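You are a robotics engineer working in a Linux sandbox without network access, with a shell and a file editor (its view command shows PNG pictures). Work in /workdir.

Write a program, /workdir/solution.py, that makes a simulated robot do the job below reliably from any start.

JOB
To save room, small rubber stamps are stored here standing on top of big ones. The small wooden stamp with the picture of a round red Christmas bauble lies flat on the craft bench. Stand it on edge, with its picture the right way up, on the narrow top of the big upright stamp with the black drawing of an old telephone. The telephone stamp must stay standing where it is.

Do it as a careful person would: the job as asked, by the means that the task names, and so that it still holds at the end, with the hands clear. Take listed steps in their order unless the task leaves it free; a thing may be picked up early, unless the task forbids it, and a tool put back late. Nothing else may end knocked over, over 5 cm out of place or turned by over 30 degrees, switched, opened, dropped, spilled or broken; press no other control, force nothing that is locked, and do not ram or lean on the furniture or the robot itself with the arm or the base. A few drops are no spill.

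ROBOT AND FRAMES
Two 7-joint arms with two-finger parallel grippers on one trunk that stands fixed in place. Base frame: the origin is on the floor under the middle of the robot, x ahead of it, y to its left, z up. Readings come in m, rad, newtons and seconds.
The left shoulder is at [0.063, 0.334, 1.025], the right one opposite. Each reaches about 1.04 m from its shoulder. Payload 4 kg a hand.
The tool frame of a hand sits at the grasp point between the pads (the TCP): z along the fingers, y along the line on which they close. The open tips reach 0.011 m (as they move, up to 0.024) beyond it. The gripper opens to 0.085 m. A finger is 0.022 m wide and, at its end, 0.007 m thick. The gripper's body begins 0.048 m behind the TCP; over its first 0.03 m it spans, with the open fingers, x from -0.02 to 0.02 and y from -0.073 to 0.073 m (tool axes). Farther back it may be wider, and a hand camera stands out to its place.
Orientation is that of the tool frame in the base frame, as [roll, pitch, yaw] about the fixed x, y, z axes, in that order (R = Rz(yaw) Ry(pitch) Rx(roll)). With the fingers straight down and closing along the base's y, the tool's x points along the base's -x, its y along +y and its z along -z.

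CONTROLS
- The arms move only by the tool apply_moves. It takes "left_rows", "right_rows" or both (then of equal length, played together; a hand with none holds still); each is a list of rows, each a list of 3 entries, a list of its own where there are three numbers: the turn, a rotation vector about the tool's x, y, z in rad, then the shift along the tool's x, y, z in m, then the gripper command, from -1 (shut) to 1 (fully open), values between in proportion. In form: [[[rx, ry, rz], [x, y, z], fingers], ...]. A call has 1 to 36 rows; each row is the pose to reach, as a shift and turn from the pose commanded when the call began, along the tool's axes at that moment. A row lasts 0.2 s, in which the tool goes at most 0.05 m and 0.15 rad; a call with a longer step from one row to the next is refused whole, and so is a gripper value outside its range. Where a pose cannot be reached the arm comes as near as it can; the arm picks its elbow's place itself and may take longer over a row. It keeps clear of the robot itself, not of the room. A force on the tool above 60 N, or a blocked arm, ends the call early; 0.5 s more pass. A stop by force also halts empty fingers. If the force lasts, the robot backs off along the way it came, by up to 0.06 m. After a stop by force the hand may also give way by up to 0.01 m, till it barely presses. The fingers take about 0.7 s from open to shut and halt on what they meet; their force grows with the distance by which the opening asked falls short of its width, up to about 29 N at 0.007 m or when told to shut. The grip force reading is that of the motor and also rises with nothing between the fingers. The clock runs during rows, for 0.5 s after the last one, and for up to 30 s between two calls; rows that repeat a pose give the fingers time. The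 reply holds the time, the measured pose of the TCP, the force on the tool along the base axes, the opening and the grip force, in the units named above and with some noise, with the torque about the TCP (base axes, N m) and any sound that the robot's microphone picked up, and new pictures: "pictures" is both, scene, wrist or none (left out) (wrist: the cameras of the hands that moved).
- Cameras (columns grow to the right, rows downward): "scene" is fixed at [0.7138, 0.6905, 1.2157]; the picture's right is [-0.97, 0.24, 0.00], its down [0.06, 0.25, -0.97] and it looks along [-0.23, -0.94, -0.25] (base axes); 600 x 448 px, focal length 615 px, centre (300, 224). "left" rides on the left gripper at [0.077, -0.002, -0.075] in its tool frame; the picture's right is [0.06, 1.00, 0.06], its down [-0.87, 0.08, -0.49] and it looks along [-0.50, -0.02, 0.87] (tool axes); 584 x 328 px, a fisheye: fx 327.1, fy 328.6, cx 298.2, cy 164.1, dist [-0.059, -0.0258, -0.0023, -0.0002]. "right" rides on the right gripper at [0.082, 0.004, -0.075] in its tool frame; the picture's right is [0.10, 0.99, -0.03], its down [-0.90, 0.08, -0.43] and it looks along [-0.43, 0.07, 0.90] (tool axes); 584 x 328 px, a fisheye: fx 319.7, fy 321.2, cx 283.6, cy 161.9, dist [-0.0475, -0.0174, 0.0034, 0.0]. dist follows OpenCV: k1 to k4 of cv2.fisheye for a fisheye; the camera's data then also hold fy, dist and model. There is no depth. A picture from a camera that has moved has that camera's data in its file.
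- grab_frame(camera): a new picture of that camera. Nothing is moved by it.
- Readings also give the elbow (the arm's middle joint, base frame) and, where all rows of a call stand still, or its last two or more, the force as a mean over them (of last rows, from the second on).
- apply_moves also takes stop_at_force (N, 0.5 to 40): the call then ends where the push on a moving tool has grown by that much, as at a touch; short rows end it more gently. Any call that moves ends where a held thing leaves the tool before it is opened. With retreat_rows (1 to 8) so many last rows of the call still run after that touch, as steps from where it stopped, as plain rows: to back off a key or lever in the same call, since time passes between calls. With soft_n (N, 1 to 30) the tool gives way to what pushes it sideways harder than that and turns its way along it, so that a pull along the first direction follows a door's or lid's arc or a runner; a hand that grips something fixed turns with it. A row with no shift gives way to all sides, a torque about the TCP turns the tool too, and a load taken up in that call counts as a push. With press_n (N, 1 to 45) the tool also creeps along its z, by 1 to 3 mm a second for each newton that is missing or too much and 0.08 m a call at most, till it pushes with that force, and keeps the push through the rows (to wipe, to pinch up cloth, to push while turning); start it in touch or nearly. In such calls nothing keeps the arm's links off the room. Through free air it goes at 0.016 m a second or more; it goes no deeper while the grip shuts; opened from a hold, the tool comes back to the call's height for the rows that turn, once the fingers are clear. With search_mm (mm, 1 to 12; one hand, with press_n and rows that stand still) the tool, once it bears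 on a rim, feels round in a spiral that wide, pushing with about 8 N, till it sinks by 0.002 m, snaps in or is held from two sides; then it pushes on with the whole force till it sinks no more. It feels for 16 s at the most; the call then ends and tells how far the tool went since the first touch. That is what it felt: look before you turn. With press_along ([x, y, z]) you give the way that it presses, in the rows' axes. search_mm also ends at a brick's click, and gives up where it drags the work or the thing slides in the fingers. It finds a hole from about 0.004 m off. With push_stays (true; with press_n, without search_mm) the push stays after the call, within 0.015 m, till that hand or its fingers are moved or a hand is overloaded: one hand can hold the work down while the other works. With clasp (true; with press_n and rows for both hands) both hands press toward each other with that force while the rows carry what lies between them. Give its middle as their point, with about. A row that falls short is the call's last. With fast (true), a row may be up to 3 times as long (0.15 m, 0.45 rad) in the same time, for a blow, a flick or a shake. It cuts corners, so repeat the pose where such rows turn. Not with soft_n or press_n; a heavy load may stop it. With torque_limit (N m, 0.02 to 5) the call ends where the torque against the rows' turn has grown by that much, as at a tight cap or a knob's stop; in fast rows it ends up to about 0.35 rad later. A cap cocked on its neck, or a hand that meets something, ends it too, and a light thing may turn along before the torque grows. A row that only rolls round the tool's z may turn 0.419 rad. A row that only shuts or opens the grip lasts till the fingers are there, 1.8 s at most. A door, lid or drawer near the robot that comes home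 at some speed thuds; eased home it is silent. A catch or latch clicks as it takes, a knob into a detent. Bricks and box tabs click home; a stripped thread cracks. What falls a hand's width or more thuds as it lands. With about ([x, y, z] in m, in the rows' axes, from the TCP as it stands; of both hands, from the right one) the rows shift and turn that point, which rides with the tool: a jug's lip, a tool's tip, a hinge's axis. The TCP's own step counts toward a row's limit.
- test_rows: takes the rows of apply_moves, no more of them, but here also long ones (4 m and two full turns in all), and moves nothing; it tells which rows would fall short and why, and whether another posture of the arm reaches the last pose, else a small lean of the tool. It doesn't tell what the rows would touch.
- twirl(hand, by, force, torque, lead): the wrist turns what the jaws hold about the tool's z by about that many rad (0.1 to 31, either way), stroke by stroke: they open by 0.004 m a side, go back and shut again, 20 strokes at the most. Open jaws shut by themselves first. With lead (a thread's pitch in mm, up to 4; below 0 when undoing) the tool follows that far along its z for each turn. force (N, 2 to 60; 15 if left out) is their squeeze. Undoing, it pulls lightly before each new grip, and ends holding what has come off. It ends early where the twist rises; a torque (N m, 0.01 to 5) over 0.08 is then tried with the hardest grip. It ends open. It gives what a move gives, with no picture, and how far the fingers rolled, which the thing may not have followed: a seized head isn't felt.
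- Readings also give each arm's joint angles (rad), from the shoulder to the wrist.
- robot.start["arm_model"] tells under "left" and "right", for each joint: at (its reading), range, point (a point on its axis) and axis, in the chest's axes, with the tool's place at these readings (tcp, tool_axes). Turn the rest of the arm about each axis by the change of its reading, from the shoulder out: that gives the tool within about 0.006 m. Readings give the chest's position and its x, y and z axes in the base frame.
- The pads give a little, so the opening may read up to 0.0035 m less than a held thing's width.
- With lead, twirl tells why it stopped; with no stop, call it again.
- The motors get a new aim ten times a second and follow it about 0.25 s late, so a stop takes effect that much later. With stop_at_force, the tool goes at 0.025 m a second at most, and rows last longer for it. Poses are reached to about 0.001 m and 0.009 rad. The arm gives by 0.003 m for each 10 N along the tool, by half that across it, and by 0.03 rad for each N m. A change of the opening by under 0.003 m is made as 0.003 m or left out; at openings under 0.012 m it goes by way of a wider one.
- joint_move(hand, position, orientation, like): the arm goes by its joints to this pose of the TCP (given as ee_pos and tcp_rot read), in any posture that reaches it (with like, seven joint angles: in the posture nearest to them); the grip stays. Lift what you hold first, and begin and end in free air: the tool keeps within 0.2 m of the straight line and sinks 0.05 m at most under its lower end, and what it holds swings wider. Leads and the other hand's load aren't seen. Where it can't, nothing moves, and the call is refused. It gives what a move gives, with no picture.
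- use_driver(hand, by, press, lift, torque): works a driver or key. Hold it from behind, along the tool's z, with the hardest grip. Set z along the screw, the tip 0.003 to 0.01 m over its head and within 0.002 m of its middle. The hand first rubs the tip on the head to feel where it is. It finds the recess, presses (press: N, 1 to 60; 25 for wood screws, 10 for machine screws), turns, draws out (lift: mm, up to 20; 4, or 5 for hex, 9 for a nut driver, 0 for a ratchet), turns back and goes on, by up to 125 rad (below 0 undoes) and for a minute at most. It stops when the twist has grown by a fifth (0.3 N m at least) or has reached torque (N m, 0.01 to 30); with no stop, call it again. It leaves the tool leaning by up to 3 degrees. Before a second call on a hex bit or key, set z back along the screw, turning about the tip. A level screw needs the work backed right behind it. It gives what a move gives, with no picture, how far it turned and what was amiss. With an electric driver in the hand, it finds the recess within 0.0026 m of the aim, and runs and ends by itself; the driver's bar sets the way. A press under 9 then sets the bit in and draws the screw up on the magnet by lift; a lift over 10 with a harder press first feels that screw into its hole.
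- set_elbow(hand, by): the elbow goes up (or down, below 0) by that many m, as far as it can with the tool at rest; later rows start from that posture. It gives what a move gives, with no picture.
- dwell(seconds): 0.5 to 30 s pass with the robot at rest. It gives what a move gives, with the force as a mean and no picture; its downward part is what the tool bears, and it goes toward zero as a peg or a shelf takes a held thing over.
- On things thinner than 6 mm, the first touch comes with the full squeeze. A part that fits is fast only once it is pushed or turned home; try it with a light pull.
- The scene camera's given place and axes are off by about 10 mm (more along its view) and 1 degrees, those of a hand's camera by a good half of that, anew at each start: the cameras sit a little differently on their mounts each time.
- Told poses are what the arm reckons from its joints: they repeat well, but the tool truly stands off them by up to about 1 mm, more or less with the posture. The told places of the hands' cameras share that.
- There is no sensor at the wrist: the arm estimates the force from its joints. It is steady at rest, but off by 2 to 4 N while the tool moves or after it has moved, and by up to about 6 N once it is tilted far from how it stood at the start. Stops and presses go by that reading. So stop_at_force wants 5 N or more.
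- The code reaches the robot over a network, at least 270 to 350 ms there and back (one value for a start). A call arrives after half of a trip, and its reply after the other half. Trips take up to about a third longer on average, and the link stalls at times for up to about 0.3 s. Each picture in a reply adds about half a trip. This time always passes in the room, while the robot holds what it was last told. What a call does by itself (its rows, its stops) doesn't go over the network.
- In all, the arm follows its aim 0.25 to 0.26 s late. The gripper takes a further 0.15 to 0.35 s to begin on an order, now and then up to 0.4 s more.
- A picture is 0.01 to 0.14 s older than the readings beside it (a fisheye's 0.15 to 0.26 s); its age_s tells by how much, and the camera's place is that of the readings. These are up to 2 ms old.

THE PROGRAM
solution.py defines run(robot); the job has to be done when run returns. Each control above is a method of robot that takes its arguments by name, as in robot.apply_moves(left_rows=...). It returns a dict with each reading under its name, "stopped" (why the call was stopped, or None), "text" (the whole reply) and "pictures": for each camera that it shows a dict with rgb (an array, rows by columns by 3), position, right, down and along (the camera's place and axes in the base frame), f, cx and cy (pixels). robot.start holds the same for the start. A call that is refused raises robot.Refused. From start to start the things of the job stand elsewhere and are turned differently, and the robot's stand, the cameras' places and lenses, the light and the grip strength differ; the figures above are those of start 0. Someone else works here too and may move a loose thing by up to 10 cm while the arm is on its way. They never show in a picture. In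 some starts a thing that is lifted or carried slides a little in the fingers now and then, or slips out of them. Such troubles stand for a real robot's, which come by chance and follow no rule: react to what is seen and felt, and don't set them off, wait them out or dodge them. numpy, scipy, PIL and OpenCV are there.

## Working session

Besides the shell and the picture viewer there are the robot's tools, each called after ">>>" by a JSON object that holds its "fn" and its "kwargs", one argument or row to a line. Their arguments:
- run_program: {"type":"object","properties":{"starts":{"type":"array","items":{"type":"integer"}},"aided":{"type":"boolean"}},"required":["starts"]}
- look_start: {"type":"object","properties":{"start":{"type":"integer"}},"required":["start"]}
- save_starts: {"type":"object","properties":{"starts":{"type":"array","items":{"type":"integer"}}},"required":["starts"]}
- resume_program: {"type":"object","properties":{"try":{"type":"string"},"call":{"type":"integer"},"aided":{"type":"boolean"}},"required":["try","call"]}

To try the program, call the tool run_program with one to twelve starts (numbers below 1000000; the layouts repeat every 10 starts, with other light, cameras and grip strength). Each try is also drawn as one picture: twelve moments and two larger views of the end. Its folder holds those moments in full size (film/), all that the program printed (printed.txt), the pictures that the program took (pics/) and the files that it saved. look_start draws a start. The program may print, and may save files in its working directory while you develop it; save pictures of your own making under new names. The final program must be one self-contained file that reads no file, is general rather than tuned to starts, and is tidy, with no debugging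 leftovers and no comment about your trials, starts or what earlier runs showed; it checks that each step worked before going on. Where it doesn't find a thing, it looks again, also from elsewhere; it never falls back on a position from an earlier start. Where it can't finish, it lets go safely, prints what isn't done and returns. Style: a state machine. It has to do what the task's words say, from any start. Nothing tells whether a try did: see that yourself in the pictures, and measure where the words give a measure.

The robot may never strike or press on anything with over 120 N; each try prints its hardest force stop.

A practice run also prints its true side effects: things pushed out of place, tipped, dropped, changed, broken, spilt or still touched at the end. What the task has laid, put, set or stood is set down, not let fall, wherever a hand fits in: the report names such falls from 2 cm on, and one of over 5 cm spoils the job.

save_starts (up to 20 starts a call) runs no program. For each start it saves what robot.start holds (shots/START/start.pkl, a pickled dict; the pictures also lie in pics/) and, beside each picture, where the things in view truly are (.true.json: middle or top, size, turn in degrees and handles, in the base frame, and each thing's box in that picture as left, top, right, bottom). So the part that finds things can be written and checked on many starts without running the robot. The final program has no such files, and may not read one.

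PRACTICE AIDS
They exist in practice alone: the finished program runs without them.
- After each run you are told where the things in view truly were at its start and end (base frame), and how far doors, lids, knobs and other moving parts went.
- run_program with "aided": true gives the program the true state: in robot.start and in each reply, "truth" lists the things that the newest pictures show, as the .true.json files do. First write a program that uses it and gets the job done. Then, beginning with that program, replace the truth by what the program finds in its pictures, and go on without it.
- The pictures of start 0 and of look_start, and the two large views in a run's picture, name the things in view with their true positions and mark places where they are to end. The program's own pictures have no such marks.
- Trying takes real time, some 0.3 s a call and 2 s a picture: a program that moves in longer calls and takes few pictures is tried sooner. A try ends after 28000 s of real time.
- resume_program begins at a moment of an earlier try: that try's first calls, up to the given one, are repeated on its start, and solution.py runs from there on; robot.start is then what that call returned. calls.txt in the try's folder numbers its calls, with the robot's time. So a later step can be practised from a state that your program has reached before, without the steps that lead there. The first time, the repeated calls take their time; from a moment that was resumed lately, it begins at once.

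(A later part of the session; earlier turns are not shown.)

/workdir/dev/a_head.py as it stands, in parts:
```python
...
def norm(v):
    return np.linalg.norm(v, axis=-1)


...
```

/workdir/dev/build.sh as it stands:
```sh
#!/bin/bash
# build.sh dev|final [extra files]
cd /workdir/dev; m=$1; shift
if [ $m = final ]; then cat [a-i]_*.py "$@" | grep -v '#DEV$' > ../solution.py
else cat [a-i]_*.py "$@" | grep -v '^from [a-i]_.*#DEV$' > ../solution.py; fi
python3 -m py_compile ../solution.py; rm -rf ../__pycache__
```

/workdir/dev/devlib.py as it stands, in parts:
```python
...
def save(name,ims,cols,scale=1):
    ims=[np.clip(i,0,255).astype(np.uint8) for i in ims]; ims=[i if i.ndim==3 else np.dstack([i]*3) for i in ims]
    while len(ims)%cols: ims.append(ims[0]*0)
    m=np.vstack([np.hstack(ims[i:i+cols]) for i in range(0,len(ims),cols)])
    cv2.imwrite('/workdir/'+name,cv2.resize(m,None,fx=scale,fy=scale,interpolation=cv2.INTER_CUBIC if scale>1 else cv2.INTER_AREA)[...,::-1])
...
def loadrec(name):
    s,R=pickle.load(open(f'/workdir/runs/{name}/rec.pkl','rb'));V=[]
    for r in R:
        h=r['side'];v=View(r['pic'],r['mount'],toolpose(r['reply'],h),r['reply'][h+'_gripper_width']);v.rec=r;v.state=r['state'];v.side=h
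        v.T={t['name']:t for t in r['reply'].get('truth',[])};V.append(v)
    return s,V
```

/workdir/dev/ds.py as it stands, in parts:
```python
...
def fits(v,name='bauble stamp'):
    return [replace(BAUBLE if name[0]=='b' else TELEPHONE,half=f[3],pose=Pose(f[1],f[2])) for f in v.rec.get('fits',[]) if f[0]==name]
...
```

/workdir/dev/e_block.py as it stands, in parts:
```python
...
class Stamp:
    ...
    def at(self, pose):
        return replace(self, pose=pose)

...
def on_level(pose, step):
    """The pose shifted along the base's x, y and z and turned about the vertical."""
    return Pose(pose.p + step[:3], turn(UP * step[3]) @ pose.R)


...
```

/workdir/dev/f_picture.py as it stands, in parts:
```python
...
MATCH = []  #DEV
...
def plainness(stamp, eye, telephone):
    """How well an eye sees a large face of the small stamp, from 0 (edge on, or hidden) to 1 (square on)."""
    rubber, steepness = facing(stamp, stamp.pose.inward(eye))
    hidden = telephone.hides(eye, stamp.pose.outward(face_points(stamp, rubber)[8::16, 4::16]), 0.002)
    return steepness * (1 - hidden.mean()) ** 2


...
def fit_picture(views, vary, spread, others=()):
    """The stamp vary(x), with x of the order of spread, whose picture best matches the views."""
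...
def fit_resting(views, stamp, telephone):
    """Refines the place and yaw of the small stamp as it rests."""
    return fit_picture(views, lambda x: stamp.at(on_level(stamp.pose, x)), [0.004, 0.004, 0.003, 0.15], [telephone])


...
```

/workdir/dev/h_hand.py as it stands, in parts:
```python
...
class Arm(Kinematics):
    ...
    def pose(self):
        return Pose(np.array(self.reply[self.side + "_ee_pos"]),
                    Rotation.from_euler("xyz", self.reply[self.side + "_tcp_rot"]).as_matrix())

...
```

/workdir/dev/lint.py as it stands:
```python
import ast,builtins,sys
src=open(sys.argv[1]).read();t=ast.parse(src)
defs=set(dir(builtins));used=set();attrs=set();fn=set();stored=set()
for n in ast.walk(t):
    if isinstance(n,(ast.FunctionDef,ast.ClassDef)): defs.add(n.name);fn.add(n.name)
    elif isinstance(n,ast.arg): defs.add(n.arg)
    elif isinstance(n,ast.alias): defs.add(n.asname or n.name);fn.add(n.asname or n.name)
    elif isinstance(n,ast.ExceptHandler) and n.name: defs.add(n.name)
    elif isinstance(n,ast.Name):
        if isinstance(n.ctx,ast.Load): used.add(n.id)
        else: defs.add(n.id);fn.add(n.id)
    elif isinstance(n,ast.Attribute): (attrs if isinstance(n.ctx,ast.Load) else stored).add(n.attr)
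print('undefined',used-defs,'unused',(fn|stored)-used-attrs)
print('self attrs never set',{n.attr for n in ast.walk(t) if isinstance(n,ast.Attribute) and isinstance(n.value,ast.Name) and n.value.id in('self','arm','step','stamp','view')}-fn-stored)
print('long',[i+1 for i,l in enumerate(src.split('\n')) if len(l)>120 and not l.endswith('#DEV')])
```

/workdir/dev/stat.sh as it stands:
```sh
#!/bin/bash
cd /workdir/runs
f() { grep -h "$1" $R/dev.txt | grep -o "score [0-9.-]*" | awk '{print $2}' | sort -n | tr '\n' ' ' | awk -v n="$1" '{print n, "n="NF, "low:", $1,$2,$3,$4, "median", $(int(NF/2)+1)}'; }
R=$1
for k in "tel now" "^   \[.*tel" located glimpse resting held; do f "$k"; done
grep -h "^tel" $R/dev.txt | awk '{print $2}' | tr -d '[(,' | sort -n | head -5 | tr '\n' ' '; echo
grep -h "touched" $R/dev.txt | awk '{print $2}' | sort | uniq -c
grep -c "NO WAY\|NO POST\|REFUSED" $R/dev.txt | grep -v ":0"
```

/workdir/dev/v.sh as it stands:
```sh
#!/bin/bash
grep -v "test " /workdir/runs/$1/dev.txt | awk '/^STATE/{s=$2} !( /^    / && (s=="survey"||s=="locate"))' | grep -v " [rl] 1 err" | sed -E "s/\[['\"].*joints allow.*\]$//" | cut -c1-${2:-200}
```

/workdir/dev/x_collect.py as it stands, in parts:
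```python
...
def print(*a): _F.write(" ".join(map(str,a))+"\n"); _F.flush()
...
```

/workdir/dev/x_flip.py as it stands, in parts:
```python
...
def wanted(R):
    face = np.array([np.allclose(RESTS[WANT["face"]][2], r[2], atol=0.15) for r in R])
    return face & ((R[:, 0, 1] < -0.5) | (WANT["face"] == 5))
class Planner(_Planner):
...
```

```bash
cd /workdir/dev; sed -i 's/^FACE_CHOICE.*/FACE_CHOICE = (5, 1, 2, 4, 3)/' x_flip.py; sed -i 's/return face & ((R\[:, 0, 1\] < -0.5) | (WANT\["face"\] == 5))/return face \& ((R[:, 0, 1] < 0.3) | (WANT["face"] == 5))/' x_flip.py; ./build.sh dev x_flip.py; python3 lint.py ../solution.py | head; for k in 20 21 23 25 26 28; do echo == $k; grep -h "  plan\|SETBACK\|REACHED" ../runs/012_start$k/dev.txt | cut -c1-130; grep -B3 -A8 "STATE release" ../runs/012_start$k/dev.txt | grep "held\|resting" | tail -2 | cut -c1-190; done
```

```text
undefined set() unused {'__matmul__', '_', '_fit_held'}
self attrs never set set()
long []
== 20
  plan right 32 4.0307 False [ 0.66   -0.15    0.8931] [ 0.7542  0.1343 -0.6428] [-0.1664  0.6209 -0.766 ]
  plan right 68 2.2503 False [ 0.69   -0.06    0.8743] [ 0.1687 -0.6202 -0.766 ] [ 0.6634 -0.383  -0.6428]
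SETBACK stopped in row 13 (right hand): the held thing left the tool; the commanded pose is now the measured one [ 0.6681 -0.1007 
  plan right 35 3.7561 False [ 0.66   -0.09    0.8928] [ 0.0485  0.1667 -0.9848] [ 0.0449 -0.1677 -0.9848]
  plan right 68 2.1753 False [ 0.66   -0.09    0.8743] [-0.1651  0.6212 -0.766 ] [ 0.383  -0.6634 -0.6428]
REACHED {'face': 5}
  plan right 60 3.4818 False [ 0.69   -0.06    0.8928] [-0.2518  0.432  -0.866 ] [ 0.75  -0.433 -0.5  ]
  plan left 56 1.6158 True [0.7185 0.1291 0.9754] [ 0.2949 -0.1733 -0.9397] [ 0.1738 -0.2946 -0.9397]
  plan left 56 1.1158 True [0.7193 0.1296 0.976 ] [ 0.2969 -0.1698 -0.9397] [ 0.1743 -0.2942 -0.9397]
  held [-0.1 -0.1  0.2] [ 0.   0.2 -0. ] [60] bau [0.7175 0.1339 0.9778] yaw 30.9 tilt 0.2 w 52.0 score 0.88 | ERR [-0.5 -0.1  0.8] true 31.0 0
  resting 0.0600 [61] bau [0.7175 0.1339 0.9778] yaw 30.8 tilt 0.0 w 52.0 score 0.00 | ERR [0.5 0.9 0.8] true 31.0 0
== 21
  plan right 32 3.8298 False [ 0.66  -0.15   0.879] [ 0.7485  0.1628 -0.6428] [ 0.1664 -0.6209 -0.766 ]
  plan right 68 2.1698 False [ 0.66   -0.09    0.8603] [-0.1622  0.622  -0.766 ] [ 0.383  -0.6634 -0.6428]
REACHED {'face': 5}
  plan right 12 1.6257 True [0.6861 0.1215 0.9626] [-0.2503  0.4328 -0.866 ] [ 0.3744  0.7809 -0.5   ]
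SETBACK the arm can't follow the planned way [ 0.5655 -0.1281  0.9908]
  plan right 11 1.7195 True [0.6861 0.1215 0.9626] [-0.1712  0.2961 -0.9397] [ 0.4063  0.8473 -0.342 ]
  held [-0.2 -0.   0.1] [0.2 0.1 0. ] [30] bau [0.6834 0.1204 0.9647] yaw 154.2 tilt 0.5 w 52.0 score 0.88 | ERR [-0.6  0.4  0.7] true 155.0 2
  resting 0.9100 [31] bau [0.6837 0.1204 0.9645] yaw 153.7 tilt 0.0 w 52.0 score 0.88 | ERR [-1.3 -0.6  0.5] true 155.0 0
== 23
  plan right 32 4.6794 False [ 0.72   -0.15    0.8833] [ 0.7613 -0.0848 -0.6428] [ 0.      0.6428 -0.766 ]
  plan left 6 3.1075 False [ 0.75   -0.06    0.8643] [-0.0022 -0.866  -0.5   ] [ 0.25  -0.433 -0.866]
  plan left 6 2.5824 False [ 0.75   -0.09    0.8644] [ 0.0127 -0.8659 -0.5   ] [ 0.3536 -0.3536 -0.866 ]
REACHED {'face': 5}
  plan left 67 3.9983 False [ 0.72   -0.09    0.8644] [ 0.4578 -0.4512 -0.766 ] [ 0.     -0.6428 -0.766 ]
  plan right 14 1.8286 True [0.7093 0.1562 0.9669] [ 0.0044  0.766  -0.6428] [ 0.4586  0.4504 -0.766 ]
  plan right 13 1.4164 True [0.7083 0.1564 0.9659] [ 0.004   0.6428 -0.766 ] [ 0.5448  0.5385 -0.6428]
  held [-0.2  0.2  0.1] [0.2 0.1 0.2] [53] bau [0.7067 0.1555 0.9685] yaw 133.7 tilt 0.6 w 52.0 score 0.88 | ERR [-0.3 -0.5  0.5] true 135.0 2
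  resting 0.8900 [54] bau [0.7077 0.1563 0.9682] yaw 134.7 tilt 0.0 w 52.0 score 0.88 | ERR [-0.3  0.3  0.2] true 135.0 0
== 25
  plan right 32 4.2766 False [ 0.69   -0.09    0.8853] [ 0.7483  0.1641 -0.6428] [ 0.      0.6428 -0.766 ]
  plan left 68 2.6661 False [ 0.75   -0.03    0.8665] [-0.0015 -0.6428 -0.766 ] [ 0.5417 -0.5417 -0.6428]
  plan left 68 2.1650 False [ 0.75   -0.03    0.8666] [ 0.0052 -0.6428 -0.766 ] [ 0.5417 -0.5417 -0.6428]
REACHED {'face': 5}
  plan right 167 4.1934 False [ 0.75   -0.03    0.8831] [ 0.5428  0.5405 -0.6428] [ 0.5567  0.3214 -0.766 ]
  plan right 167 3.7913 False [ 0.75   -0.03    0.8829] [ 0.5425  0.5409 -0.6428] [ 0.1664  0.6209 -0.766 ]
  plan right 75 2.0617 True [0.774  0.1488 0.9709] [ 0.4819 -0.1333 -0.866 ] [ 0.8575 -0.1209 -0.5   ]
  held [ 0.  -0.  -0.1] [0. 0. 0.] [61] bau [0.7718 0.1516 0.9725] yaw -8.3 tilt 0.2 w 52.0 score 0.29 | ERR [-1.2  0.6  1.5] true -8.0 3
  resting -0.0700 [62] bau [0.7718 0.1516 0.9725] yaw -8.3 tilt 0.0 w 52.0 score 0.00 | ERR [-0.2  0.6  2.5] true -8.0 0
== 26
  plan right 149 3.8951 False [ 0.66   -0.18    0.8926] [ 0.2607  0.7203 -0.6428] [ 0.1664 -0.6209 -0.766 ]
  plan right 203 2.2469 False [ 0.66   -0.12    0.8758] [-0.1731  0.619  -0.766 ] [-0.1983  0.7399 -0.6428]
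REACHED {'face': 5}
  plan right 14 1.3411 True [0.6367 0.077  0.9793] [ 0.741   0.1944 -0.6428] [ 0.4896  0.4165 -0.766 ]
  held [ 0.1 -0.3 -0. ] [-0. -0. -0.] [30] bau [0.6338 0.0763 0.9816] yaw 130.1 tilt 0.6 w 52.1 score 0.88 | ERR [-1.2  1.3  1.6] true 130.0 2
  resting 0.8000 [31] bau [0.6345 0.0767 0.98  ] yaw 130.3 tilt 0.0 w 52.1 score 0.88 | ERR [ 0.5  1.7 -0. ] true 130.0 0
== 28
  plan right 149 4.1938 False [ 0.69   -0.3     0.8775] [ 0.2597  0.7207 -0.6428] [-0.      0.6428 -0.766 ]
SETBACK stopped in row 4 (right hand): the held thing left the tool; the commanded pose is now the measured one [ 0.7993 -0.1745  
  plan right 149 4.1363 False [ 0.69  -0.3    0.877] [ 0.2359  0.7288 -0.6428] [-0.      0.6428 -0.766 ]
SETBACK stopped in row 21 (right hand): the held thing left the tool; the commanded pose is now the measured one [ 0.7287 -0.264  
  plan right 149 4.1987 False [ 0.69  -0.3    0.877] [ 0.7137  0.2783 -0.6428] [-0.      0.6428 -0.766 ]
SETBACK stopped in row 4 (right hand): the held thing left the tool; the commanded pose is now the measured one [ 0.7153 -0.1438  
  plan right 149 4.1538 False [ 0.69  -0.3    0.877] [ 0.7255  0.2459 -0.6428] [-0.      0.6428 -0.766 ]
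SETBACK stopped in row 16 (right hand): the held thing left the tool; the commanded pose is now the measured one [ 0.7003 -0.2486 
  plan right 50 3.9819 False [ 0.69  -0.3    0.879] [ 0.4539  0.6171 -0.6428] [ 0.      0.6428 -0.766 ]
  plan right 14 2.2862 False [ 0.72   -0.21    0.8605] [ 0.0015 -0.6428 -0.766 ] [ 0.7399  0.1983 -0.6428]
REACHED {'face': 5}
  plan right 14 1.2570 True [0.7166 0.0494 0.9628] [ 0.7406  0.1959 -0.6428] [ 0.6344 -0.1034 -0.766 ]
  held [ 0.2 -0.3 -0.3] [-0.  -0.1 -0. ] [52] bau [0.7158 0.0499 0.9665] yaw 80.6 tilt 0.2 w 52.1 score 0.88 | ERR [-0.2 -0.1  1.5] true 80.0 2
  resting 0.7800 [53] bau [0.716  0.0494 0.9651] yaw 80.1 tilt 0.0 w 52.1 score 0.87 | ERR [ 1.  -0.6  0.1] true 80.0 0
```

>>> {"fn": "run_program", "kwargs": {
  "starts": [20,21,22,23,24,25,26,27,28,39],
  "aided": true
}}

```text
start 20: the program ran to its end; ended at 348 s after 170 calls; force stops 0; side effects: none; picture: runs/013_start20/film.png
truly, at the start (base frame, m): bauble stamp middle [0.754, -0.077, 0.875], turned -80.0 degrees; telephone stamp middle [0.718, 0.132, 0.906], turned 31.0 degrees
truly, at the end (base frame, m): bauble stamp middle [0.721, 0.127, 0.977], turned -150.0 degrees; telephone stamp middle [0.718, 0.132, 0.906], turned 31.0 degrees; ink pad middle [0.872, 0.03, 0.871], turned -108.0 degrees; greeting stamp middle [0.862, 0.171, 0.875], turned -115.0 degrees; lamp head middle [0.709, -0.739, 1.056], turned to 0.0 degrees (shut -80.0, open 20.0); leaf stamp middle [0.845, 0.311, 0.875], turned -123.0 degrees; snowflake stamp middle [0.977, 0.117, 0.875], turned -94.0 degrees; star stamp middle [0.952, 0.22, 0.875], turned -57.0 degrees; ink pad lid middle [0.984, -0.023, 0.869], turned -49.0 degrees; blank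 card middle [0.909, -0.209, 0.864], turned -101.0 degrees; daisy stamp middle [0.965, 0.321, 0.875], turned -47.0 degrees; let it snow stamp middle [1.072, 0.105, 0.879], turned -92.0 degrees
truly, parts that move: lamp head turns from -80 (shut) to 20 (open) degrees: 0 at the start, 0 to 0 on the way, 0 at the end
Done: the bauble stamp stands upright on the telephone stamp.

start 21: the program ran to its end; ended at 339 s after 150 calls; force stops 0; side effects: none; picture: runs/013_start21/film.png
truly, at the start (base frame, m): bauble stamp middle [0.705, -0.174, 0.862], turned -78.0 degrees; telephone stamp middle [0.687, 0.124, 0.893], turned -26.0 degrees
truly, at the end (base frame, m): bauble stamp middle [0.686, 0.125, 0.964], turned -26.0 degrees; telephone stamp middle [0.687, 0.124, 0.893], turned -26.0 degrees; greeting stamp middle [0.864, 0.061, 0.862], turned -66.0 degrees; leaf stamp middle [0.881, 0.178, 0.862], turned -125.0 degrees; ink pad middle [0.865, -0.122, 0.858], turned -114.0 degrees; star stamp middle [0.975, 0.077, 0.862], turned -80.0 degrees; snowflake stamp middle [0.97, -0.039, 0.862], turned -39.0 degrees; daisy stamp middle [0.976, 0.162, 0.862], turned -51.0 degrees; lamp head middle [0.557, -0.83, 1.044], turned to 0.0 degrees (shut -80.0, open 20.0); stamp brush middle [0.905, 0.356, 0.867], turned -108.0 degrees; ink pad lid middle [0.956, -0.173, 0.857], turned -109.0 degrees; blank card middle [0.802, -0.3, 0.851], turned -90.0 degrees; small card middle [0.817, -0.47, 0.851], turned -150.0 degrees
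truly, parts that move: lamp head turns from -80 (shut) to 20 (open) degrees: 0 at the start, 0 to 0 on the way, 0 at the end
Done: the bauble stamp stands upright on the telephone stamp.

start 22: the program ran to its end; ended at 303 s after 145 calls; force stops 0; side effects: none; picture: runs/013_start22/film.png
truly, at the start (base frame, m): bauble stamp middle [0.797, -0.199, 0.873], turned -94.0 degrees; telephone stamp middle [0.745, 0.109, 0.904], turned -180.0 degrees
truly, at the end (base frame, m): bauble stamp middle [0.743, 0.114, 0.975], turned 0.0 degrees; telephone stamp middle [0.745, 0.109, 0.904], turned -180.0 degrees; ink pad middle [0.899, -0.097, 0.869], turned -54.0 degrees; greeting stamp middle [0.938, 0.025, 0.873], turned -124.0 degrees; blank card middle [0.866, -0.315, 0.862], turned -136.0 degrees; leaf stamp middle [0.938, 0.162, 0.873], turned -29.0 degrees; snowflake stamp middle [1.037, -0.048, 0.873], turned -122.0 degrees; ink pad lid middle [1.026, -0.166, 0.867], turned -114.0 degrees; star stamp middle [1.041, 0.051, 0.873], turned -100.0 degrees
Done: the bauble stamp stands upright on the telephone stamp.

start 23: the program ran to its end; ended at 302 s after 145 calls; force stops 0; side effects: none; picture: runs/013_start23/film.png
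truly, at the start (base frame, m): bauble stamp middle [0.809, -0.065, 0.866], turned -96.0 degrees; telephone stamp middle [0.711, 0.159, 0.897], turned -45.0 degrees
truly, at the end (base frame, m): bauble stamp middle [0.711, 0.159, 0.968], turned -45.0 degrees; telephone stamp middle [0.711, 0.159, 0.897], turned -45.0 degrees; ink pad middle [0.928, -0.014, 0.862], turned -61.0 degrees; blank card middle [0.917, -0.168, 0.855], turned -51.0 degrees; small card middle [0.945, -0.31, 0.855], turned -90.0 degrees; greeting stamp middle [0.931, 0.209, 0.866], turned -91.0 degrees; ink pad lid middle [1.053, -0.013, 0.861], turned -64.0 degrees
Done: the bauble stamp stands upright on the telephone stamp.

start 24: the program ran to its end; ended at 287 s after 124 calls; force stops 0; side effects: none; picture: runs/013_start24/film.png
truly, at the start (base frame, m): bauble stamp middle [0.823, -0.082, 0.873], turned -103.0 degrees; telephone stamp middle [0.726, 0.212, 0.904], turned 167.0 degrees
truly, at the end (base frame, m): bauble stamp middle [0.727, 0.216, 0.975], turned -13.0 degrees; telephone stamp middle [0.726, 0.212, 0.904], turned 167.0 degrees; ink pad middle [0.934, -0.046, 0.869], turned -107.0 degrees; blank card middle [0.912, -0.217, 0.862], turned -76.0 degrees; greeting stamp middle [0.924, 0.162, 0.873], turned -135.0 degrees; ink pad lid middle [1.048, -0.05, 0.867], turned -91.0 degrees; small card middle [0.919, -0.377, 0.862], turned -52.0 degrees
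Done: the bauble stamp stands upright on the telephone stamp.

start 25: the program ran to its end; ended at 310 s after 144 calls; force stops 0; side effects: none; picture: runs/013_start25/film.png
truly, at the start (base frame, m): bauble stamp middle [0.825, -0.123, 0.868], turned -77.0 degrees; telephone stamp middle [0.775, 0.151, 0.899], turned -8.0 degrees
truly, at the end (base frame, m): bauble stamp middle [0.774, 0.151, 0.97], turned -8.0 degrees; telephone stamp middle [0.775, 0.151, 0.899], turned -8.0 degrees; ink pad middle [0.892, -0.029, 0.864], turned -128.0 degrees; blank card middle [0.955, -0.209, 0.857], turned -90.0 degrees; greeting stamp middle [0.931, 0.147, 0.868], turned -115.0 degrees; ink pad lid middle [1.049, -0.054, 0.863], turned -94.0 degrees; small card middle [0.95, -0.343, 0.857], turned -127.0 degrees
Done: the bauble stamp stands upright on the telephone stamp.

start 26: the program ran to its end; ended at 276 s after 124 calls; force stops 0; side effects: none; picture: runs/013_start26/film.png
truly, at the start (base frame, m): bauble stamp middle [0.726, -0.206, 0.878], turned -110.0 degrees; telephone stamp middle [0.639, 0.079, 0.909], turned -50.0 degrees
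truly, at the end (base frame, m): bauble stamp middle [0.639, 0.079, 0.98], turned -49.0 degrees; telephone stamp middle [0.639, 0.079, 0.909], turned -50.0 degrees; ink pad middle [0.831, -0.161, 0.874], turned -102.0 degrees; greeting stamp middle [0.869, 0.043, 0.878], turned -105.0 degrees; snowflake stamp middle [0.97, -0.038, 0.878], turned -106.0 degrees; leaf stamp middle [0.874, 0.172, 0.878], turned -89.0 degrees; ink pad lid middle [0.964, -0.187, 0.873], turned -85.0 degrees; blank card middle [0.87, -0.304, 0.867], turned -95.0 degrees; star stamp middle [0.968, 0.049, 0.878], turned -63.0 degrees; daisy stamp middle [0.975, 0.155, 0.878], turned -82.0 degrees
Done: the bauble stamp stands upright on the telephone stamp.

start 27: the program ran to its end; ended at 325 s after 151 calls; force stops 0; side effects: none; picture: runs/013_start27/film.png
truly, at the start (base frame, m): bauble stamp middle [0.814, -0.038, 0.882], turned -77.0 degrees; telephone stamp middle [0.785, 0.161, 0.912], turned 79.0 degrees
truly, at the end (base frame, m): bauble stamp middle [0.791, 0.16, 0.983], turned -100.0 degrees; telephone stamp middle [0.785, 0.161, 0.912], turned 79.0 degrees; ink pad middle [0.906, 0.077, 0.878], turned -72.0 degrees; greeting stamp middle [0.911, 0.221, 0.882], turned -119.0 degrees; lamp head middle [0.774, -0.712, 1.063], turned to 0.0 degrees (shut -80.0, open 20.0); blank card middle [0.905, -0.158, 0.871], turned -67.0 degrees; leaf stamp middle [0.899, 0.336, 0.882], turned -122.0 degrees; snowflake stamp middle [1.031, 0.142, 0.882], turned -69.0 degrees; ink pad lid middle [1.04, 0.023, 0.876], turned -92.0 degrees; star stamp middle [1.013, 0.258, 0.882], turned -138.0 degrees
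truly, parts that move: lamp head turns from -80 (shut) to 20 (open) degrees: 0 at the start, 0 to 0 on the way, 0 at the end
Done: the bauble stamp stands upright on the telephone stamp.

start 28: the program ran to its end; ended at 347 s after 148 calls; force stops 0; side effects: none; picture: runs/013_start28/film.png
truly, at the start (base frame, m): bauble stamp middle [0.802, -0.168, 0.863], turned -110.0 degrees; telephone stamp middle [0.714, 0.051, 0.894], turned 81.0 degrees
truly, at the end (base frame, m): bauble stamp middle [0.72, 0.049, 0.965], turned -100.0 degrees; telephone stamp middle [0.714, 0.05, 0.894], turned 81.0 degrees; ink pad middle [0.899, -0.063, 0.859], turned -119.0 degrees; greeting stamp middle [0.929, 0.072, 0.863], turned -106.0 degrees; blank card middle [0.889, -0.276, 0.852], turned -35.0 degrees; ink pad lid middle [0.984, -0.163, 0.857], turned -135.0 degrees; snowflake stamp middle [1.025, 0.001, 0.863], turned -40.0 degrees; leaf stamp middle [0.907, 0.215, 0.863], turned -134.0 degrees; star stamp middle [1.027, 0.098, 0.863], turned -155.0 degrees
Done: the bauble stamp stands upright on the telephone stamp.

start 39: the program ran to its end; ended at 462 s after 211 calls; force stops 0; side effects: none; picture: runs/013_start39/film.png
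truly, at the start (base frame, m): bauble stamp middle [0.787, -0.221, 0.863], turned -103.0 degrees; telephone stamp middle [0.798, 0.022, 0.894], turned 34.0 degrees
truly, at the end (base frame, m): bauble stamp middle [0.801, 0.018, 0.965], turned -146.0 degrees; telephone stamp middle [0.798, 0.022, 0.894], turned 34.0 degrees; greeting stamp middle [0.933, 0.015, 0.863], turned -136.0 degrees; leaf stamp middle [0.927, 0.165, 0.863], turned -72.0 degrees; ink pad middle [0.931, -0.138, 0.859], turned -110.0 degrees; star stamp middle [1.03, 0.048, 0.863], turned -111.0 degrees; daisy stamp middle [1.044, 0.141, 0.863], turned -89.0 degrees; snowflake stamp middle [1.043, -0.041, 0.863], turned -86.0 degrees; stamp brush middle [0.951, 0.34, 0.868], turned -67.0 degrees
Setback: stopped in row 9 (left hand): the held thing left the tool; the commanded pose is now the measured one
Done: the bauble stamp stands upright on the telephone stamp.
```

```bash
cd /workdir/dev; for k in 20 21 22 23 24 25 26 27 28 39; do echo "== $k $(grep -h "  plan\|SETBACK\|REACHED" ../runs/013_start$k/dev.txt | awk '/plan /{printf "%s%s(%.1f) ", substr($2,1,1),$3,$4} /REACHED/{printf "[F%s ", $3} /SETBACK/{printf "SETBACK "}')"; done; ./stat.sh '013*'; grep -h "ERR" ../runs/013_*/dev.txt | grep " bau " | python3 -c "
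import sys,re,numpy as np
D={}
for l in sys.stdin:
    k=l.split()[0]; e=np.array(re.search(r'ERR \[([^]]*)\]',l).group(1).split(),float); D.setdefault(k,[]).append(np.linalg.norm(e))
for k,v in D.items(): print(k,len(v),np.percentile(v,[50,90,100]).round(1))
"
```

```text
== 20 r31(2.7) r149(1.6) [F3} r149(2.7) l50(1.6) l50(1.1) 
== 21 l185(2.1) l185(1.6) [F2} l185(2.3) l49(1.1) 
== 22 r29(2.9) r50(1.4) [F1} r50(2.6) r47(1.6) 
== 23 r31(2.7) r149(1.5) [F3} r149(2.3) r50(1.0) 
== 24 r32(1.6) [F4} r32(2.8) r48(1.2) 
== 25 r30(2.7) r185(1.5) [F2} r185(2.7) r47(1.5) 
== 26 r149(1.6) [F3} r149(2.2) r50(1.0) 
== 27 r32(1.6) [F4} r32(2.7) l50(1.7) l50(1.2) 
== 28 r31(2.7) r185(1.5) [F2} r185(2.3) r49(1.1) 
== 39 r149(1.6) [F3} r149(3.0) l50(1.8) l50(1.3) SETBACK l149(2.5) l50(1.1) 
tel now n=10 low: 0.24 0.32 0.38 0.38 median 0.41
^   [.*tel n=15 low: 0.40 0.47 0.48 0.49 median 0.50
located n=25 low: 0.81 0.81 0.83 0.87 median 0.90
glimpse n=25 low: 0.78 0.80 0.88 0.88 median 0.93
resting n=120 low: 0.92 0.92 0.92 0.92 median 0.96
held n=145 low: 0.88 0.92 0.93 0.93 median 0.96
0.26 0.27 0.29 0.45 0.46 
     36 True
glimpse 25 [2.1 3.7 4.8]
located 25 [1.3 2.2 3.3]
resting 120 [1.5 2.5 3.9]
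held 145 [1.3 2.1 2.7]awk: warning: escape sequence `\[' treated as plain `['
```

```bash
cd /workdir/dev; cat x_blind.py; sed -i 's/^FACE_CHOICE.*/FACE_CHOICE = (1, 2, 4, 3)/; s/R\[:, 0, 1\] < 0.3/R[:, 0, 1] < -0.6/' x_flip.py; ./build.sh dev x_flip.py
```

```text
def fit_held(view, stamp, held):
    if facing(stamp, (view.tool @ held).inward(view.pose.p))[0]:
        return stamp.at(view.tool @ held)
    return _fit_held(view, stamp, held)
```

>>> {"fn": "run_program", "kwargs": {
  "starts": [20,21,22,23,25,26,28,39],
  "aided": true
}}

```text
start 20: the program ran to its end; ended at 503 s after 237 calls; force stops 0; side effects: none; picture: runs/014_start20/film.png
truly, at the start (base frame, m): bauble stamp middle [0.754, -0.077, 0.875], turned -80.0 degrees; telephone stamp middle [0.718, 0.132, 0.906], turned 31.0 degrees
truly, at the end (base frame, m): bauble stamp middle [0.72, 0.129, 0.977], turned 30.0 degrees; telephone stamp middle [0.718, 0.132, 0.906], turned 31.0 degrees; ink pad middle [0.872, 0.03, 0.871], turned -108.0 degrees; greeting stamp middle [0.862, 0.171, 0.875], turned -115.0 degrees; lamp head middle [0.709, -0.739, 1.056], turned to 0.0 degrees (shut -80.0, open 20.0); leaf stamp middle [0.845, 0.311, 0.875], turned -123.0 degrees; snowflake stamp middle [0.977, 0.117, 0.875], turned -94.0 degrees; star stamp middle [0.952, 0.22, 0.875], turned -57.0 degrees; ink pad lid middle [0.984, -0.023, 0.869], turned -49.0 degrees; blank card middle [0.909, -0.209, 0.864], turned -101.0 degrees; daisy stamp middle [0.965, 0.321, 0.875], turned -47.0 degrees; let it snow stamp middle [1.072, 0.105, 0.879], turned -92.0 degrees
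truly, parts that move: lamp head turns from -80 (shut) to 20 (open) degrees: 0 at the start, 0 to 0 on the way, 0 at the end
Setback: stopped in row 4 (right hand): the held thing left the tool; the commanded pose is now the measured one
Setback: stopped in row 8 (right hand): the held thing left the tool; the commanded pose is now the measured one
Done: the bauble stamp stands upright on the telephone stamp.

start 21: the program ran to its end; ended at 308 s after 144 calls; force stops 0; side effects: none; picture: runs/014_start21/film.png
truly, at the start (base frame, m): bauble stamp middle [0.705, -0.174, 0.862], turned -78.0 degrees; telephone stamp middle [0.687, 0.124, 0.893], turned -26.0 degrees
truly, at the end (base frame, m): bauble stamp middle [0.685, 0.12, 0.964], turned 155.0 degrees; telephone stamp middle [0.687, 0.124, 0.893], turned -26.0 degrees; ink pad middle [0.865, -0.122, 0.858], turned -114.0 degrees; greeting stamp middle [0.864, 0.061, 0.862], turned -66.0 degrees; blank card middle [0.802, -0.3, 0.851], turned -90.0 degrees; snowflake stamp middle [0.97, -0.039, 0.862], turned -39.0 degrees; ink pad lid middle [0.956, -0.173, 0.857], turned -109.0 degrees; leaf stamp middle [0.881, 0.178, 0.862], turned -125.0 degrees; star stamp middle [0.975, 0.077, 0.862], turned -80.0 degrees; daisy stamp middle [0.976, 0.162, 0.862], turned -51.0 degrees; let it snow stamp middle [1.077, -0.071, 0.866], turned -98.0 degrees
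Done: the bauble stamp stands upright on the telephone stamp.

start 22: the program ran to its end; ended at 331 s after 150 calls; force stops 0; side effects: none; picture: runs/014_start22/film.png
truly, at the start (base frame, m): bauble stamp middle [0.797, -0.199, 0.873], turned -94.0 degrees; telephone stamp middle [0.745, 0.109, 0.904], turned -180.0 degrees
truly, at the end (base frame, m): bauble stamp middle [0.744, 0.11, 0.975], turned 179.0 degrees; telephone stamp middle [0.745, 0.109, 0.904], turned -180.0 degrees; ink pad middle [0.899, -0.097, 0.869], turned -54.0 degrees; greeting stamp middle [0.938, 0.025, 0.873], turned -124.0 degrees; blank card middle [0.866, -0.315, 0.862], turned -136.0 degrees; leaf stamp middle [0.938, 0.162, 0.873], turned -29.0 degrees; snowflake stamp middle [1.037, -0.048, 0.873], turned -122.0 degrees; ink pad lid middle [1.026, -0.166, 0.867], turned -114.0 degrees; star stamp middle [1.041, 0.051, 0.873], turned -100.0 degrees
Done: the bauble stamp stands upright on the telephone stamp.

start 23: the program ran to its end; ended at 406 s after 184 calls; force stops 0; side effects: none; picture: runs/014_start23/film.png
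truly, at the start (base frame, m): bauble stamp middle [0.809, -0.065, 0.866], turned -96.0 degrees; telephone stamp middle [0.711, 0.159, 0.897], turned -45.0 degrees
truly, at the end (base frame, m): bauble stamp middle [0.708, 0.155, 0.968], turned 135.0 degrees; telephone stamp middle [0.711, 0.159, 0.897], turned -45.0 degrees; ink pad middle [0.928, -0.014, 0.862], turned -61.0 degrees; greeting stamp middle [0.931, 0.209, 0.866], turned -91.0 degrees; lamp head middle [0.8, -0.725, 1.048], turned to 0.0 degrees (shut -80.0, open 20.0); blank card middle [0.917, -0.168, 0.855], turned -51.0 degrees; leaf stamp middle [0.896, 0.343, 0.866], turned -91.0 degrees; snowflake stamp middle [1.03, 0.137, 0.866], turned -112.0 degrees; ink pad lid middle [1.053, -0.013, 0.861], turned -64.0 degrees; star stamp middle [1.029, 0.23, 0.866], turned -84.0 degrees
truly, parts that move: lamp head turns from -80 (shut) to 20 (open) degrees: 0 at the start, 0 to 0 on the way, 0 at the end
Done: the bauble stamp stands upright on the telephone stamp.

start 25: the program ran to its end; ended at 359 s after 155 calls; force stops 0; side effects: none; picture: runs/014_start25/film.png
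truly, at the start (base frame, m): bauble stamp middle [0.825, -0.123, 0.868], turned -77.0 degrees; telephone stamp middle [0.775, 0.151, 0.899], turned -8.0 degrees
truly, at the end (base frame, m): bauble stamp middle [0.774, 0.146, 0.97], turned 173.0 degrees; telephone stamp middle [0.775, 0.151, 0.899], turned -8.0 degrees; ink pad middle [0.892, -0.029, 0.864], turned -128.0 degrees; blank card middle [0.955, -0.209, 0.857], turned -90.0 degrees; greeting stamp middle [0.931, 0.147, 0.868], turned -115.0 degrees; ink pad lid middle [1.049, -0.054, 0.863], turned -94.0 degrees; small card middle [0.95, -0.343, 0.857], turned -127.0 degrees
Done: the bauble stamp stands upright on the telephone stamp.

start 26: the program ran to its end; ended at 353 s after 165 calls; force stops 0; side effects: none; picture: runs/014_start26/film.png
truly, at the start (base frame, m): bauble stamp middle [0.726, -0.206, 0.878], turned -110.0 degrees; telephone stamp middle [0.639, 0.079, 0.909], turned -50.0 degrees
truly, at the end (base frame, m): bauble stamp middle [0.634, 0.075, 0.98], turned 131.0 degrees; telephone stamp middle [0.639, 0.079, 0.909], turned -50.0 degrees; ink pad middle [0.831, -0.161, 0.874], turned -102.0 degrees; greeting stamp middle [0.869, 0.043, 0.878], turned -105.0 degrees; snowflake stamp middle [0.97, -0.038, 0.878], turned -106.0 degrees; leaf stamp middle [0.874, 0.172, 0.878], turned -89.0 degrees; ink pad lid middle [0.964, -0.187, 0.873], turned -85.0 degrees; blank card middle [0.87, -0.304, 0.867], turned -95.0 degrees; star stamp middle [0.968, 0.049, 0.878], turned -63.0 degrees; daisy stamp middle [0.975, 0.155, 0.878], turned -82.0 degrees
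Done: the bauble stamp stands upright on the telephone stamp.

start 28: the program ran to its end; ended at 470 s after 207 calls; force stops 0; side effects: none; picture: runs/014_start28/film.png
truly, at the start (base frame, m): bauble stamp middle [0.802, -0.168, 0.863], turned -110.0 degrees; telephone stamp middle [0.714, 0.051, 0.894], turned 81.0 degrees
truly, at the end (base frame, m): bauble stamp middle [0.715, 0.051, 0.965], turned 80.0 degrees; telephone stamp middle [0.714, 0.051, 0.894], turned 81.0 degrees; ink pad middle [0.899, -0.063, 0.859], turned -119.0 degrees; greeting stamp middle [0.929, 0.072, 0.863], turned -106.0 degrees; blank card middle [0.889, -0.276, 0.852], turned -35.0 degrees; ink pad lid middle [0.984, -0.163, 0.857], turned -135.0 degrees; snowflake stamp middle [1.025, 0.001, 0.863], turned -40.0 degrees; leaf stamp middle [0.907, 0.215, 0.863], turned -134.0 degrees; star stamp middle [1.027, 0.098, 0.863], turned -155.0 degrees
Setback: stopped in row 4 (right hand): the held thing left the tool; the commanded pose is now the measured one
Setback: stopped in row 4 (right hand): the held thing left the tool; the commanded pose is now the measured one
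Setback: stopped in row 4 (right hand): the held thing left the tool; the commanded pose is now the measured one
Done: the bauble stamp stands upright on the telephone stamp.

start 39: the program ran to its end; ended at 589 s after 262 calls; force stops 0; side effects: none; picture: runs/014_start39/film.png
truly, at the start (base frame, m): bauble stamp middle [0.787, -0.221, 0.863], turned -103.0 degrees; telephone stamp middle [0.798, 0.022, 0.894], turned 34.0 degrees
truly, at the end (base frame, m): bauble stamp middle [0.801, 0.017, 0.965], turned -147.0 degrees; telephone stamp middle [0.798, 0.022, 0.894], turned 34.0 degrees; greeting stamp middle [0.933, 0.015, 0.863], turned -136.0 degrees; leaf stamp middle [0.927, 0.165, 0.863], turned -72.0 degrees; ink pad middle [0.931, -0.138, 0.859], turned -110.0 degrees; star stamp middle [1.03, 0.048, 0.863], turned -111.0 degrees; daisy stamp middle [1.044, 0.141, 0.863], turned -89.0 degrees; snowflake stamp middle [1.043, -0.041, 0.863], turned -86.0 degrees; stamp brush middle [0.951, 0.34, 0.868], turned -67.0 degrees
Setback: stopped in row 5 (right hand): the held thing left the tool; the commanded pose is now the measured one
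Setback: stopped in row 9 (left hand): the held thing left the tool; the commanded pose is now the measured one
Done: the bauble stamp stands upright on the telephone stamp.
```

```bash
cd /workdir/dev; cat > sum.sh <<'E'
#!/bin/bash
for d in /workdir/runs/$1; do echo "== ${d##*start} $(grep -h "  plan\|SETBACK\|REACHED" $d/dev.txt | awk '/plan /{printf "%s%s(%.1f) ", substr($2,1,1),$3,$4} /REACHED/{printf "[F%s ", $3} /SETBACK/{printf "SETBACK "}')"; done; ./stat.sh "$1" 2>/dev/null; grep -h "ERR" /workdir/runs/$1/dev.txt | python3 -c "
import sys,re,numpy as np
D={}
for l in sys.stdin:
    k=l.split()[0]; k='survey' if k[0]=='[' else k; e=np.array(re.search(r'ERR \[([^]]*)\]',l).group(1).split(),float); D.setdefault(k,[]).append(np.linalg.norm(e))
for k,v in D.items(): print(k,len(v),np.percentile(v,[50,90,100]).round(1))
"
E
chmod +x sum.sh; ./sum.sh '014*'; ./v.sh 014_start20 190 | grep -v "^    " | tail -24; grep "^   \[" ../runs/014_start20/dev.txt | cut -c1-170
```

```text
== 20 r32(3.3) SETBACK r32(3.3) SETBACK r148(3.9) r32(3.2) r0(1.6) [F4} r68(3.7) l13(1.8) l13(1.3) 
== 21 r149(3.4) r153(1.5) [F3} r203(3.5) r14(1.3) 
== 22 r32(4.4) r122(2.8) [F3} r203(3.9) r11(1.7) 
== 23 r32(4.4) r104(2.7) [F2} l167(4.2) l167(3.6) l14(1.4) 
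== 25 r32(4.4) r95(2.8) [F3} r203(3.9) r11(1.8) 
== 26 r29(3.7) r185(3.1) r189(1.5) [F2} r167(3.6) r14(1.3) 
== 28 r148(4.1) r50(3.0) SETBACK r50(3.0) SETBACK r50(3.0) SETBACK r50(3.0) r54(1.5) [F1} r14(1.2) 
== 39 r149(3.4) r153(1.7) [F3} r203(3.8) SETBACK r14(3.1) l14(1.7) l14(1.2) SETBACK l183(2.4) l49(1.1) 
tel now n=8 low: 0.29 0.36 0.40 0.42 median 0.42
^   [.*tel n=12 low: 0.44 0.47 0.49 0.49 median 0.51
located n=26 low: 0.69 0.78 0.84 0.84 median 0.87
glimpse n=26 low: 0.78 0.81 0.85 0.85 median 0.90
resting n=118 low: 0.79 0.82 0.85 0.85 median 0.91
held n=148 low: 0.81 0.82 0.82 0.85 median 0.94
0.26 0.29 0.3 0.44 0.44 
     35 True
survey 12 [1.7 2.5 2.6]
glimpse 26 [2.  3.6 4.9]
located 26 [1.5 2.7 3.3]
resting 118 [1.4 2.3 3.3]
held 148 [1.2 1.9 3.6]
tel 8 [1.4 2.1 2.4]
  glimpse [55] bau [ 0.6596 -0.1171  0.8764] yaw 179.1 tilt 90.0 w 52.0 score 0.86 | ERR [-0.4  2.9  1.4] true 180.0 90
  located [57] bau [ 0.6592 -0.1192  0.8743] yaw 179.8 tilt 90.0 w 52.0 score 0.88 | ERR [-0.8  0.8 -0.7] true 180.0 90
STATE plan left cpu 75.7
  plan left 13 1.2706 True [0.7194 0.1293 0.9753] [-0.002  -0.6428 -0.766 ] [ 0.3892 -0.6598 -0.6428]
STATE approach left cpu 77.7
  resting 0.9200 [58] bau [ 0.6593 -0.1188  0.8739] yaw 179.7 tilt 90.0 w 52.0 score 0.88 | ERR [-0.7  1.2 -1.1] true 180.0 90
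STATE grasp left cpu 78.1
  resting 0.8900 [59] bau [ 0.6592 -0.1188  0.8744] yaw 179.8 tilt 90.0 w 52.0 score 0.88 | ERR [-0.8  1.2 -0.6] true 180.0 90
STATE lift left cpu 78.3
  held [ 0.5  0.3 -0.4] [-0.2 -2.6  0. ] [60] bau [ 0.6586 -0.1187  0.9139] yaw 179.7 tilt 87.2 w 52.0 score 0.88 | ERR [-0.4  1.3 -0.1] true 180.0 90
STATE carry left cpu 78.6
STATE aim left cpu 78.6
  held [0.5 0.  1.2] [-0.1  4.3  0.2] [61] bau [0.7182 0.1311 0.9999] yaw 30.7 tilt 4.6 w 52.0 score 0.88 | ERR [-0.8  0.1 -0.1] true 31.0 3
  tel now [0.3 0.1 0.1] [61] tel [0.7183 0.1316 0.9048] yaw 30.4 tilt 0.0 w 126.0 score 0.40 | ERR [ 0.3 -0.4 -1.2] true 31.0 0
  held [ 1.   0.  -0.4] [0.2 2.5 0.1] [62] bau [0.7183 0.1327 0.9814] yaw 30.0 tilt 2.2 w 52.0 score 0.88 | ERR [-0.7  0.7 -0.6] true 30.0 2
  held [-0.1  0.   0.1] [0.1 0.1 0.1] [63] bau [0.7182 0.132  0.981 ] yaw 29.9 tilt 0.3 w 52.0 score 0.88 | ERR [-0.8  1.  -1. ] true 30.0 4
STATE lower left cpu 79.4
  held [-0.1 -0.5 -0.1] [ 0.1 -0.2  0.1] [64] bau [0.7176 0.1315 0.9762] yaw 29.7 tilt 0.2 w 52.0 score 0.88 | ERR [-0.4  0.5 -0.8] true 30.0 4
  touched True off [-0.0007 -0.0002  0.0008]
STATE release left cpu 79.7
STATE check left cpu 79.7
  resting 0.9000 [65] bau [0.7192 0.1301 0.9768] yaw 30.8 tilt 0.0 w 52.0 score 0.88 | ERR [-0.8  1.1 -0.2] true 30.0 0
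STATE finish left cpu 79.9
  resting 0.8800 [66] bau [0.7187 0.1305 0.9771] yaw 31.6 tilt 0.0 w 52.0 score 0.88 | ERR [-1.3  1.5  0.1] true 30.0 0
   [5] tel [0.717  0.1312 0.9057] yaw 30.6 tilt 0.0 w 125.0 score 0.52 | ERR [-1.  -0.8 -0.3] true 31.0 0 1.0000 [ 0.4723 -0.6254 -4.3791 -1.3163 -4.119  -0.3705]
   [55] tel [0.7181 0.1314 0.9046] yaw 30.5 tilt 0.0 w 126.0 score 0.44 | ERR [ 0.1 -0.6 -1.4] true 31.0 0 1.0000 [  4.3147  -0.8062  -2.1267  -5.1458  -1.4252 -10.7599]
```

```bash
cd /workdir/dev; grep "located" ../runs/014_*/dev.txt ../runs/013_*/dev.txt | grep "score 0.[67]\|score 0.8[0-2]" | cut -c1-190
```

```text
../runs/014_start20/dev.txt:  located [12] bau [ 0.7622 -0.0668  0.8741] yaw -57.9 tilt 90.0 w 52.0 score 0.78 | ERR [ 0.2  0.2 -0.9] true -58.0 90
../runs/014_start20/dev.txt:  located [42] bau [ 0.6577 -0.0572  0.8901] yaw -134.4 tilt 180.0 w 52.0 score 0.69 | ERR [-0.3  0.8 -0.9] true -135.0 180
../runs/013_start20/dev.txt:  located [24] bau [ 0.7201 -0.0873  0.8877] yaw 122.5 tilt 90.0 w 52.0 score 0.81 | ERR [ 0.1  0.7 -1.3] true 91.0 90
../runs/013_start28/dev.txt:  located [24] bau [ 0.7805 -0.148   0.8745] yaw -153.6 tilt 90.0 w 52.1 score 0.81 | ERR [-0.5 -0.  -2.5] true -105.0 90
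```

```bash
cd /workdir/dev; cat > t31.py <<'E'
from ds import *
ims=[]
for n,i in (('014_start20',12),('014_start20',42),('013_start28',24)):
    s,V=loadrec(n); st=fits(V[i])[-1]; tel=fits(V[5],'telephone stamp')[0]
    for v in V[i-1:i+1]:
        f=fit_picture([v],lambda x: st.at(on_level(st.pose,x)),[1e-5]*4,[tel]); m=list(MATCH); g=fit_resting([v],st,tel)
        print(n,i,round(float(plainness(st,v.pose.p,tel)),2),np.round(m,2),np.round(MATCH,2),((g.pose.p-st.pose.p)*1e3).round(1)); ims.append(v.rgb)
save('o.png',ims,2)
E
python3 t31.py
```

```text
014_start20 12 0.88 [0.99 0.83] [0.99 0.93] [-1.4 -0.4  2.4]
014_start20 12 0.88 [0.98 0.74] [0.99 0.91] [-0.5  0.9  3.3]
014_start20 42 0.52 [0.96 0.36] [0.97 0.35] [ 1.1 -0.9 -2.1]
014_start20 42 0.4 [0.97 0.31] [0.97 0.3 ] [ 2.4 -0.  -3.3]
013_start28 24 0.47 [0.99 0.79] [0.99 0.81] [-0.7 -0.6  0.9]
013_start28 24 0.56 [0.99 0.83] [0.99 0.84] [-0.2 -0.8  1.4]
```

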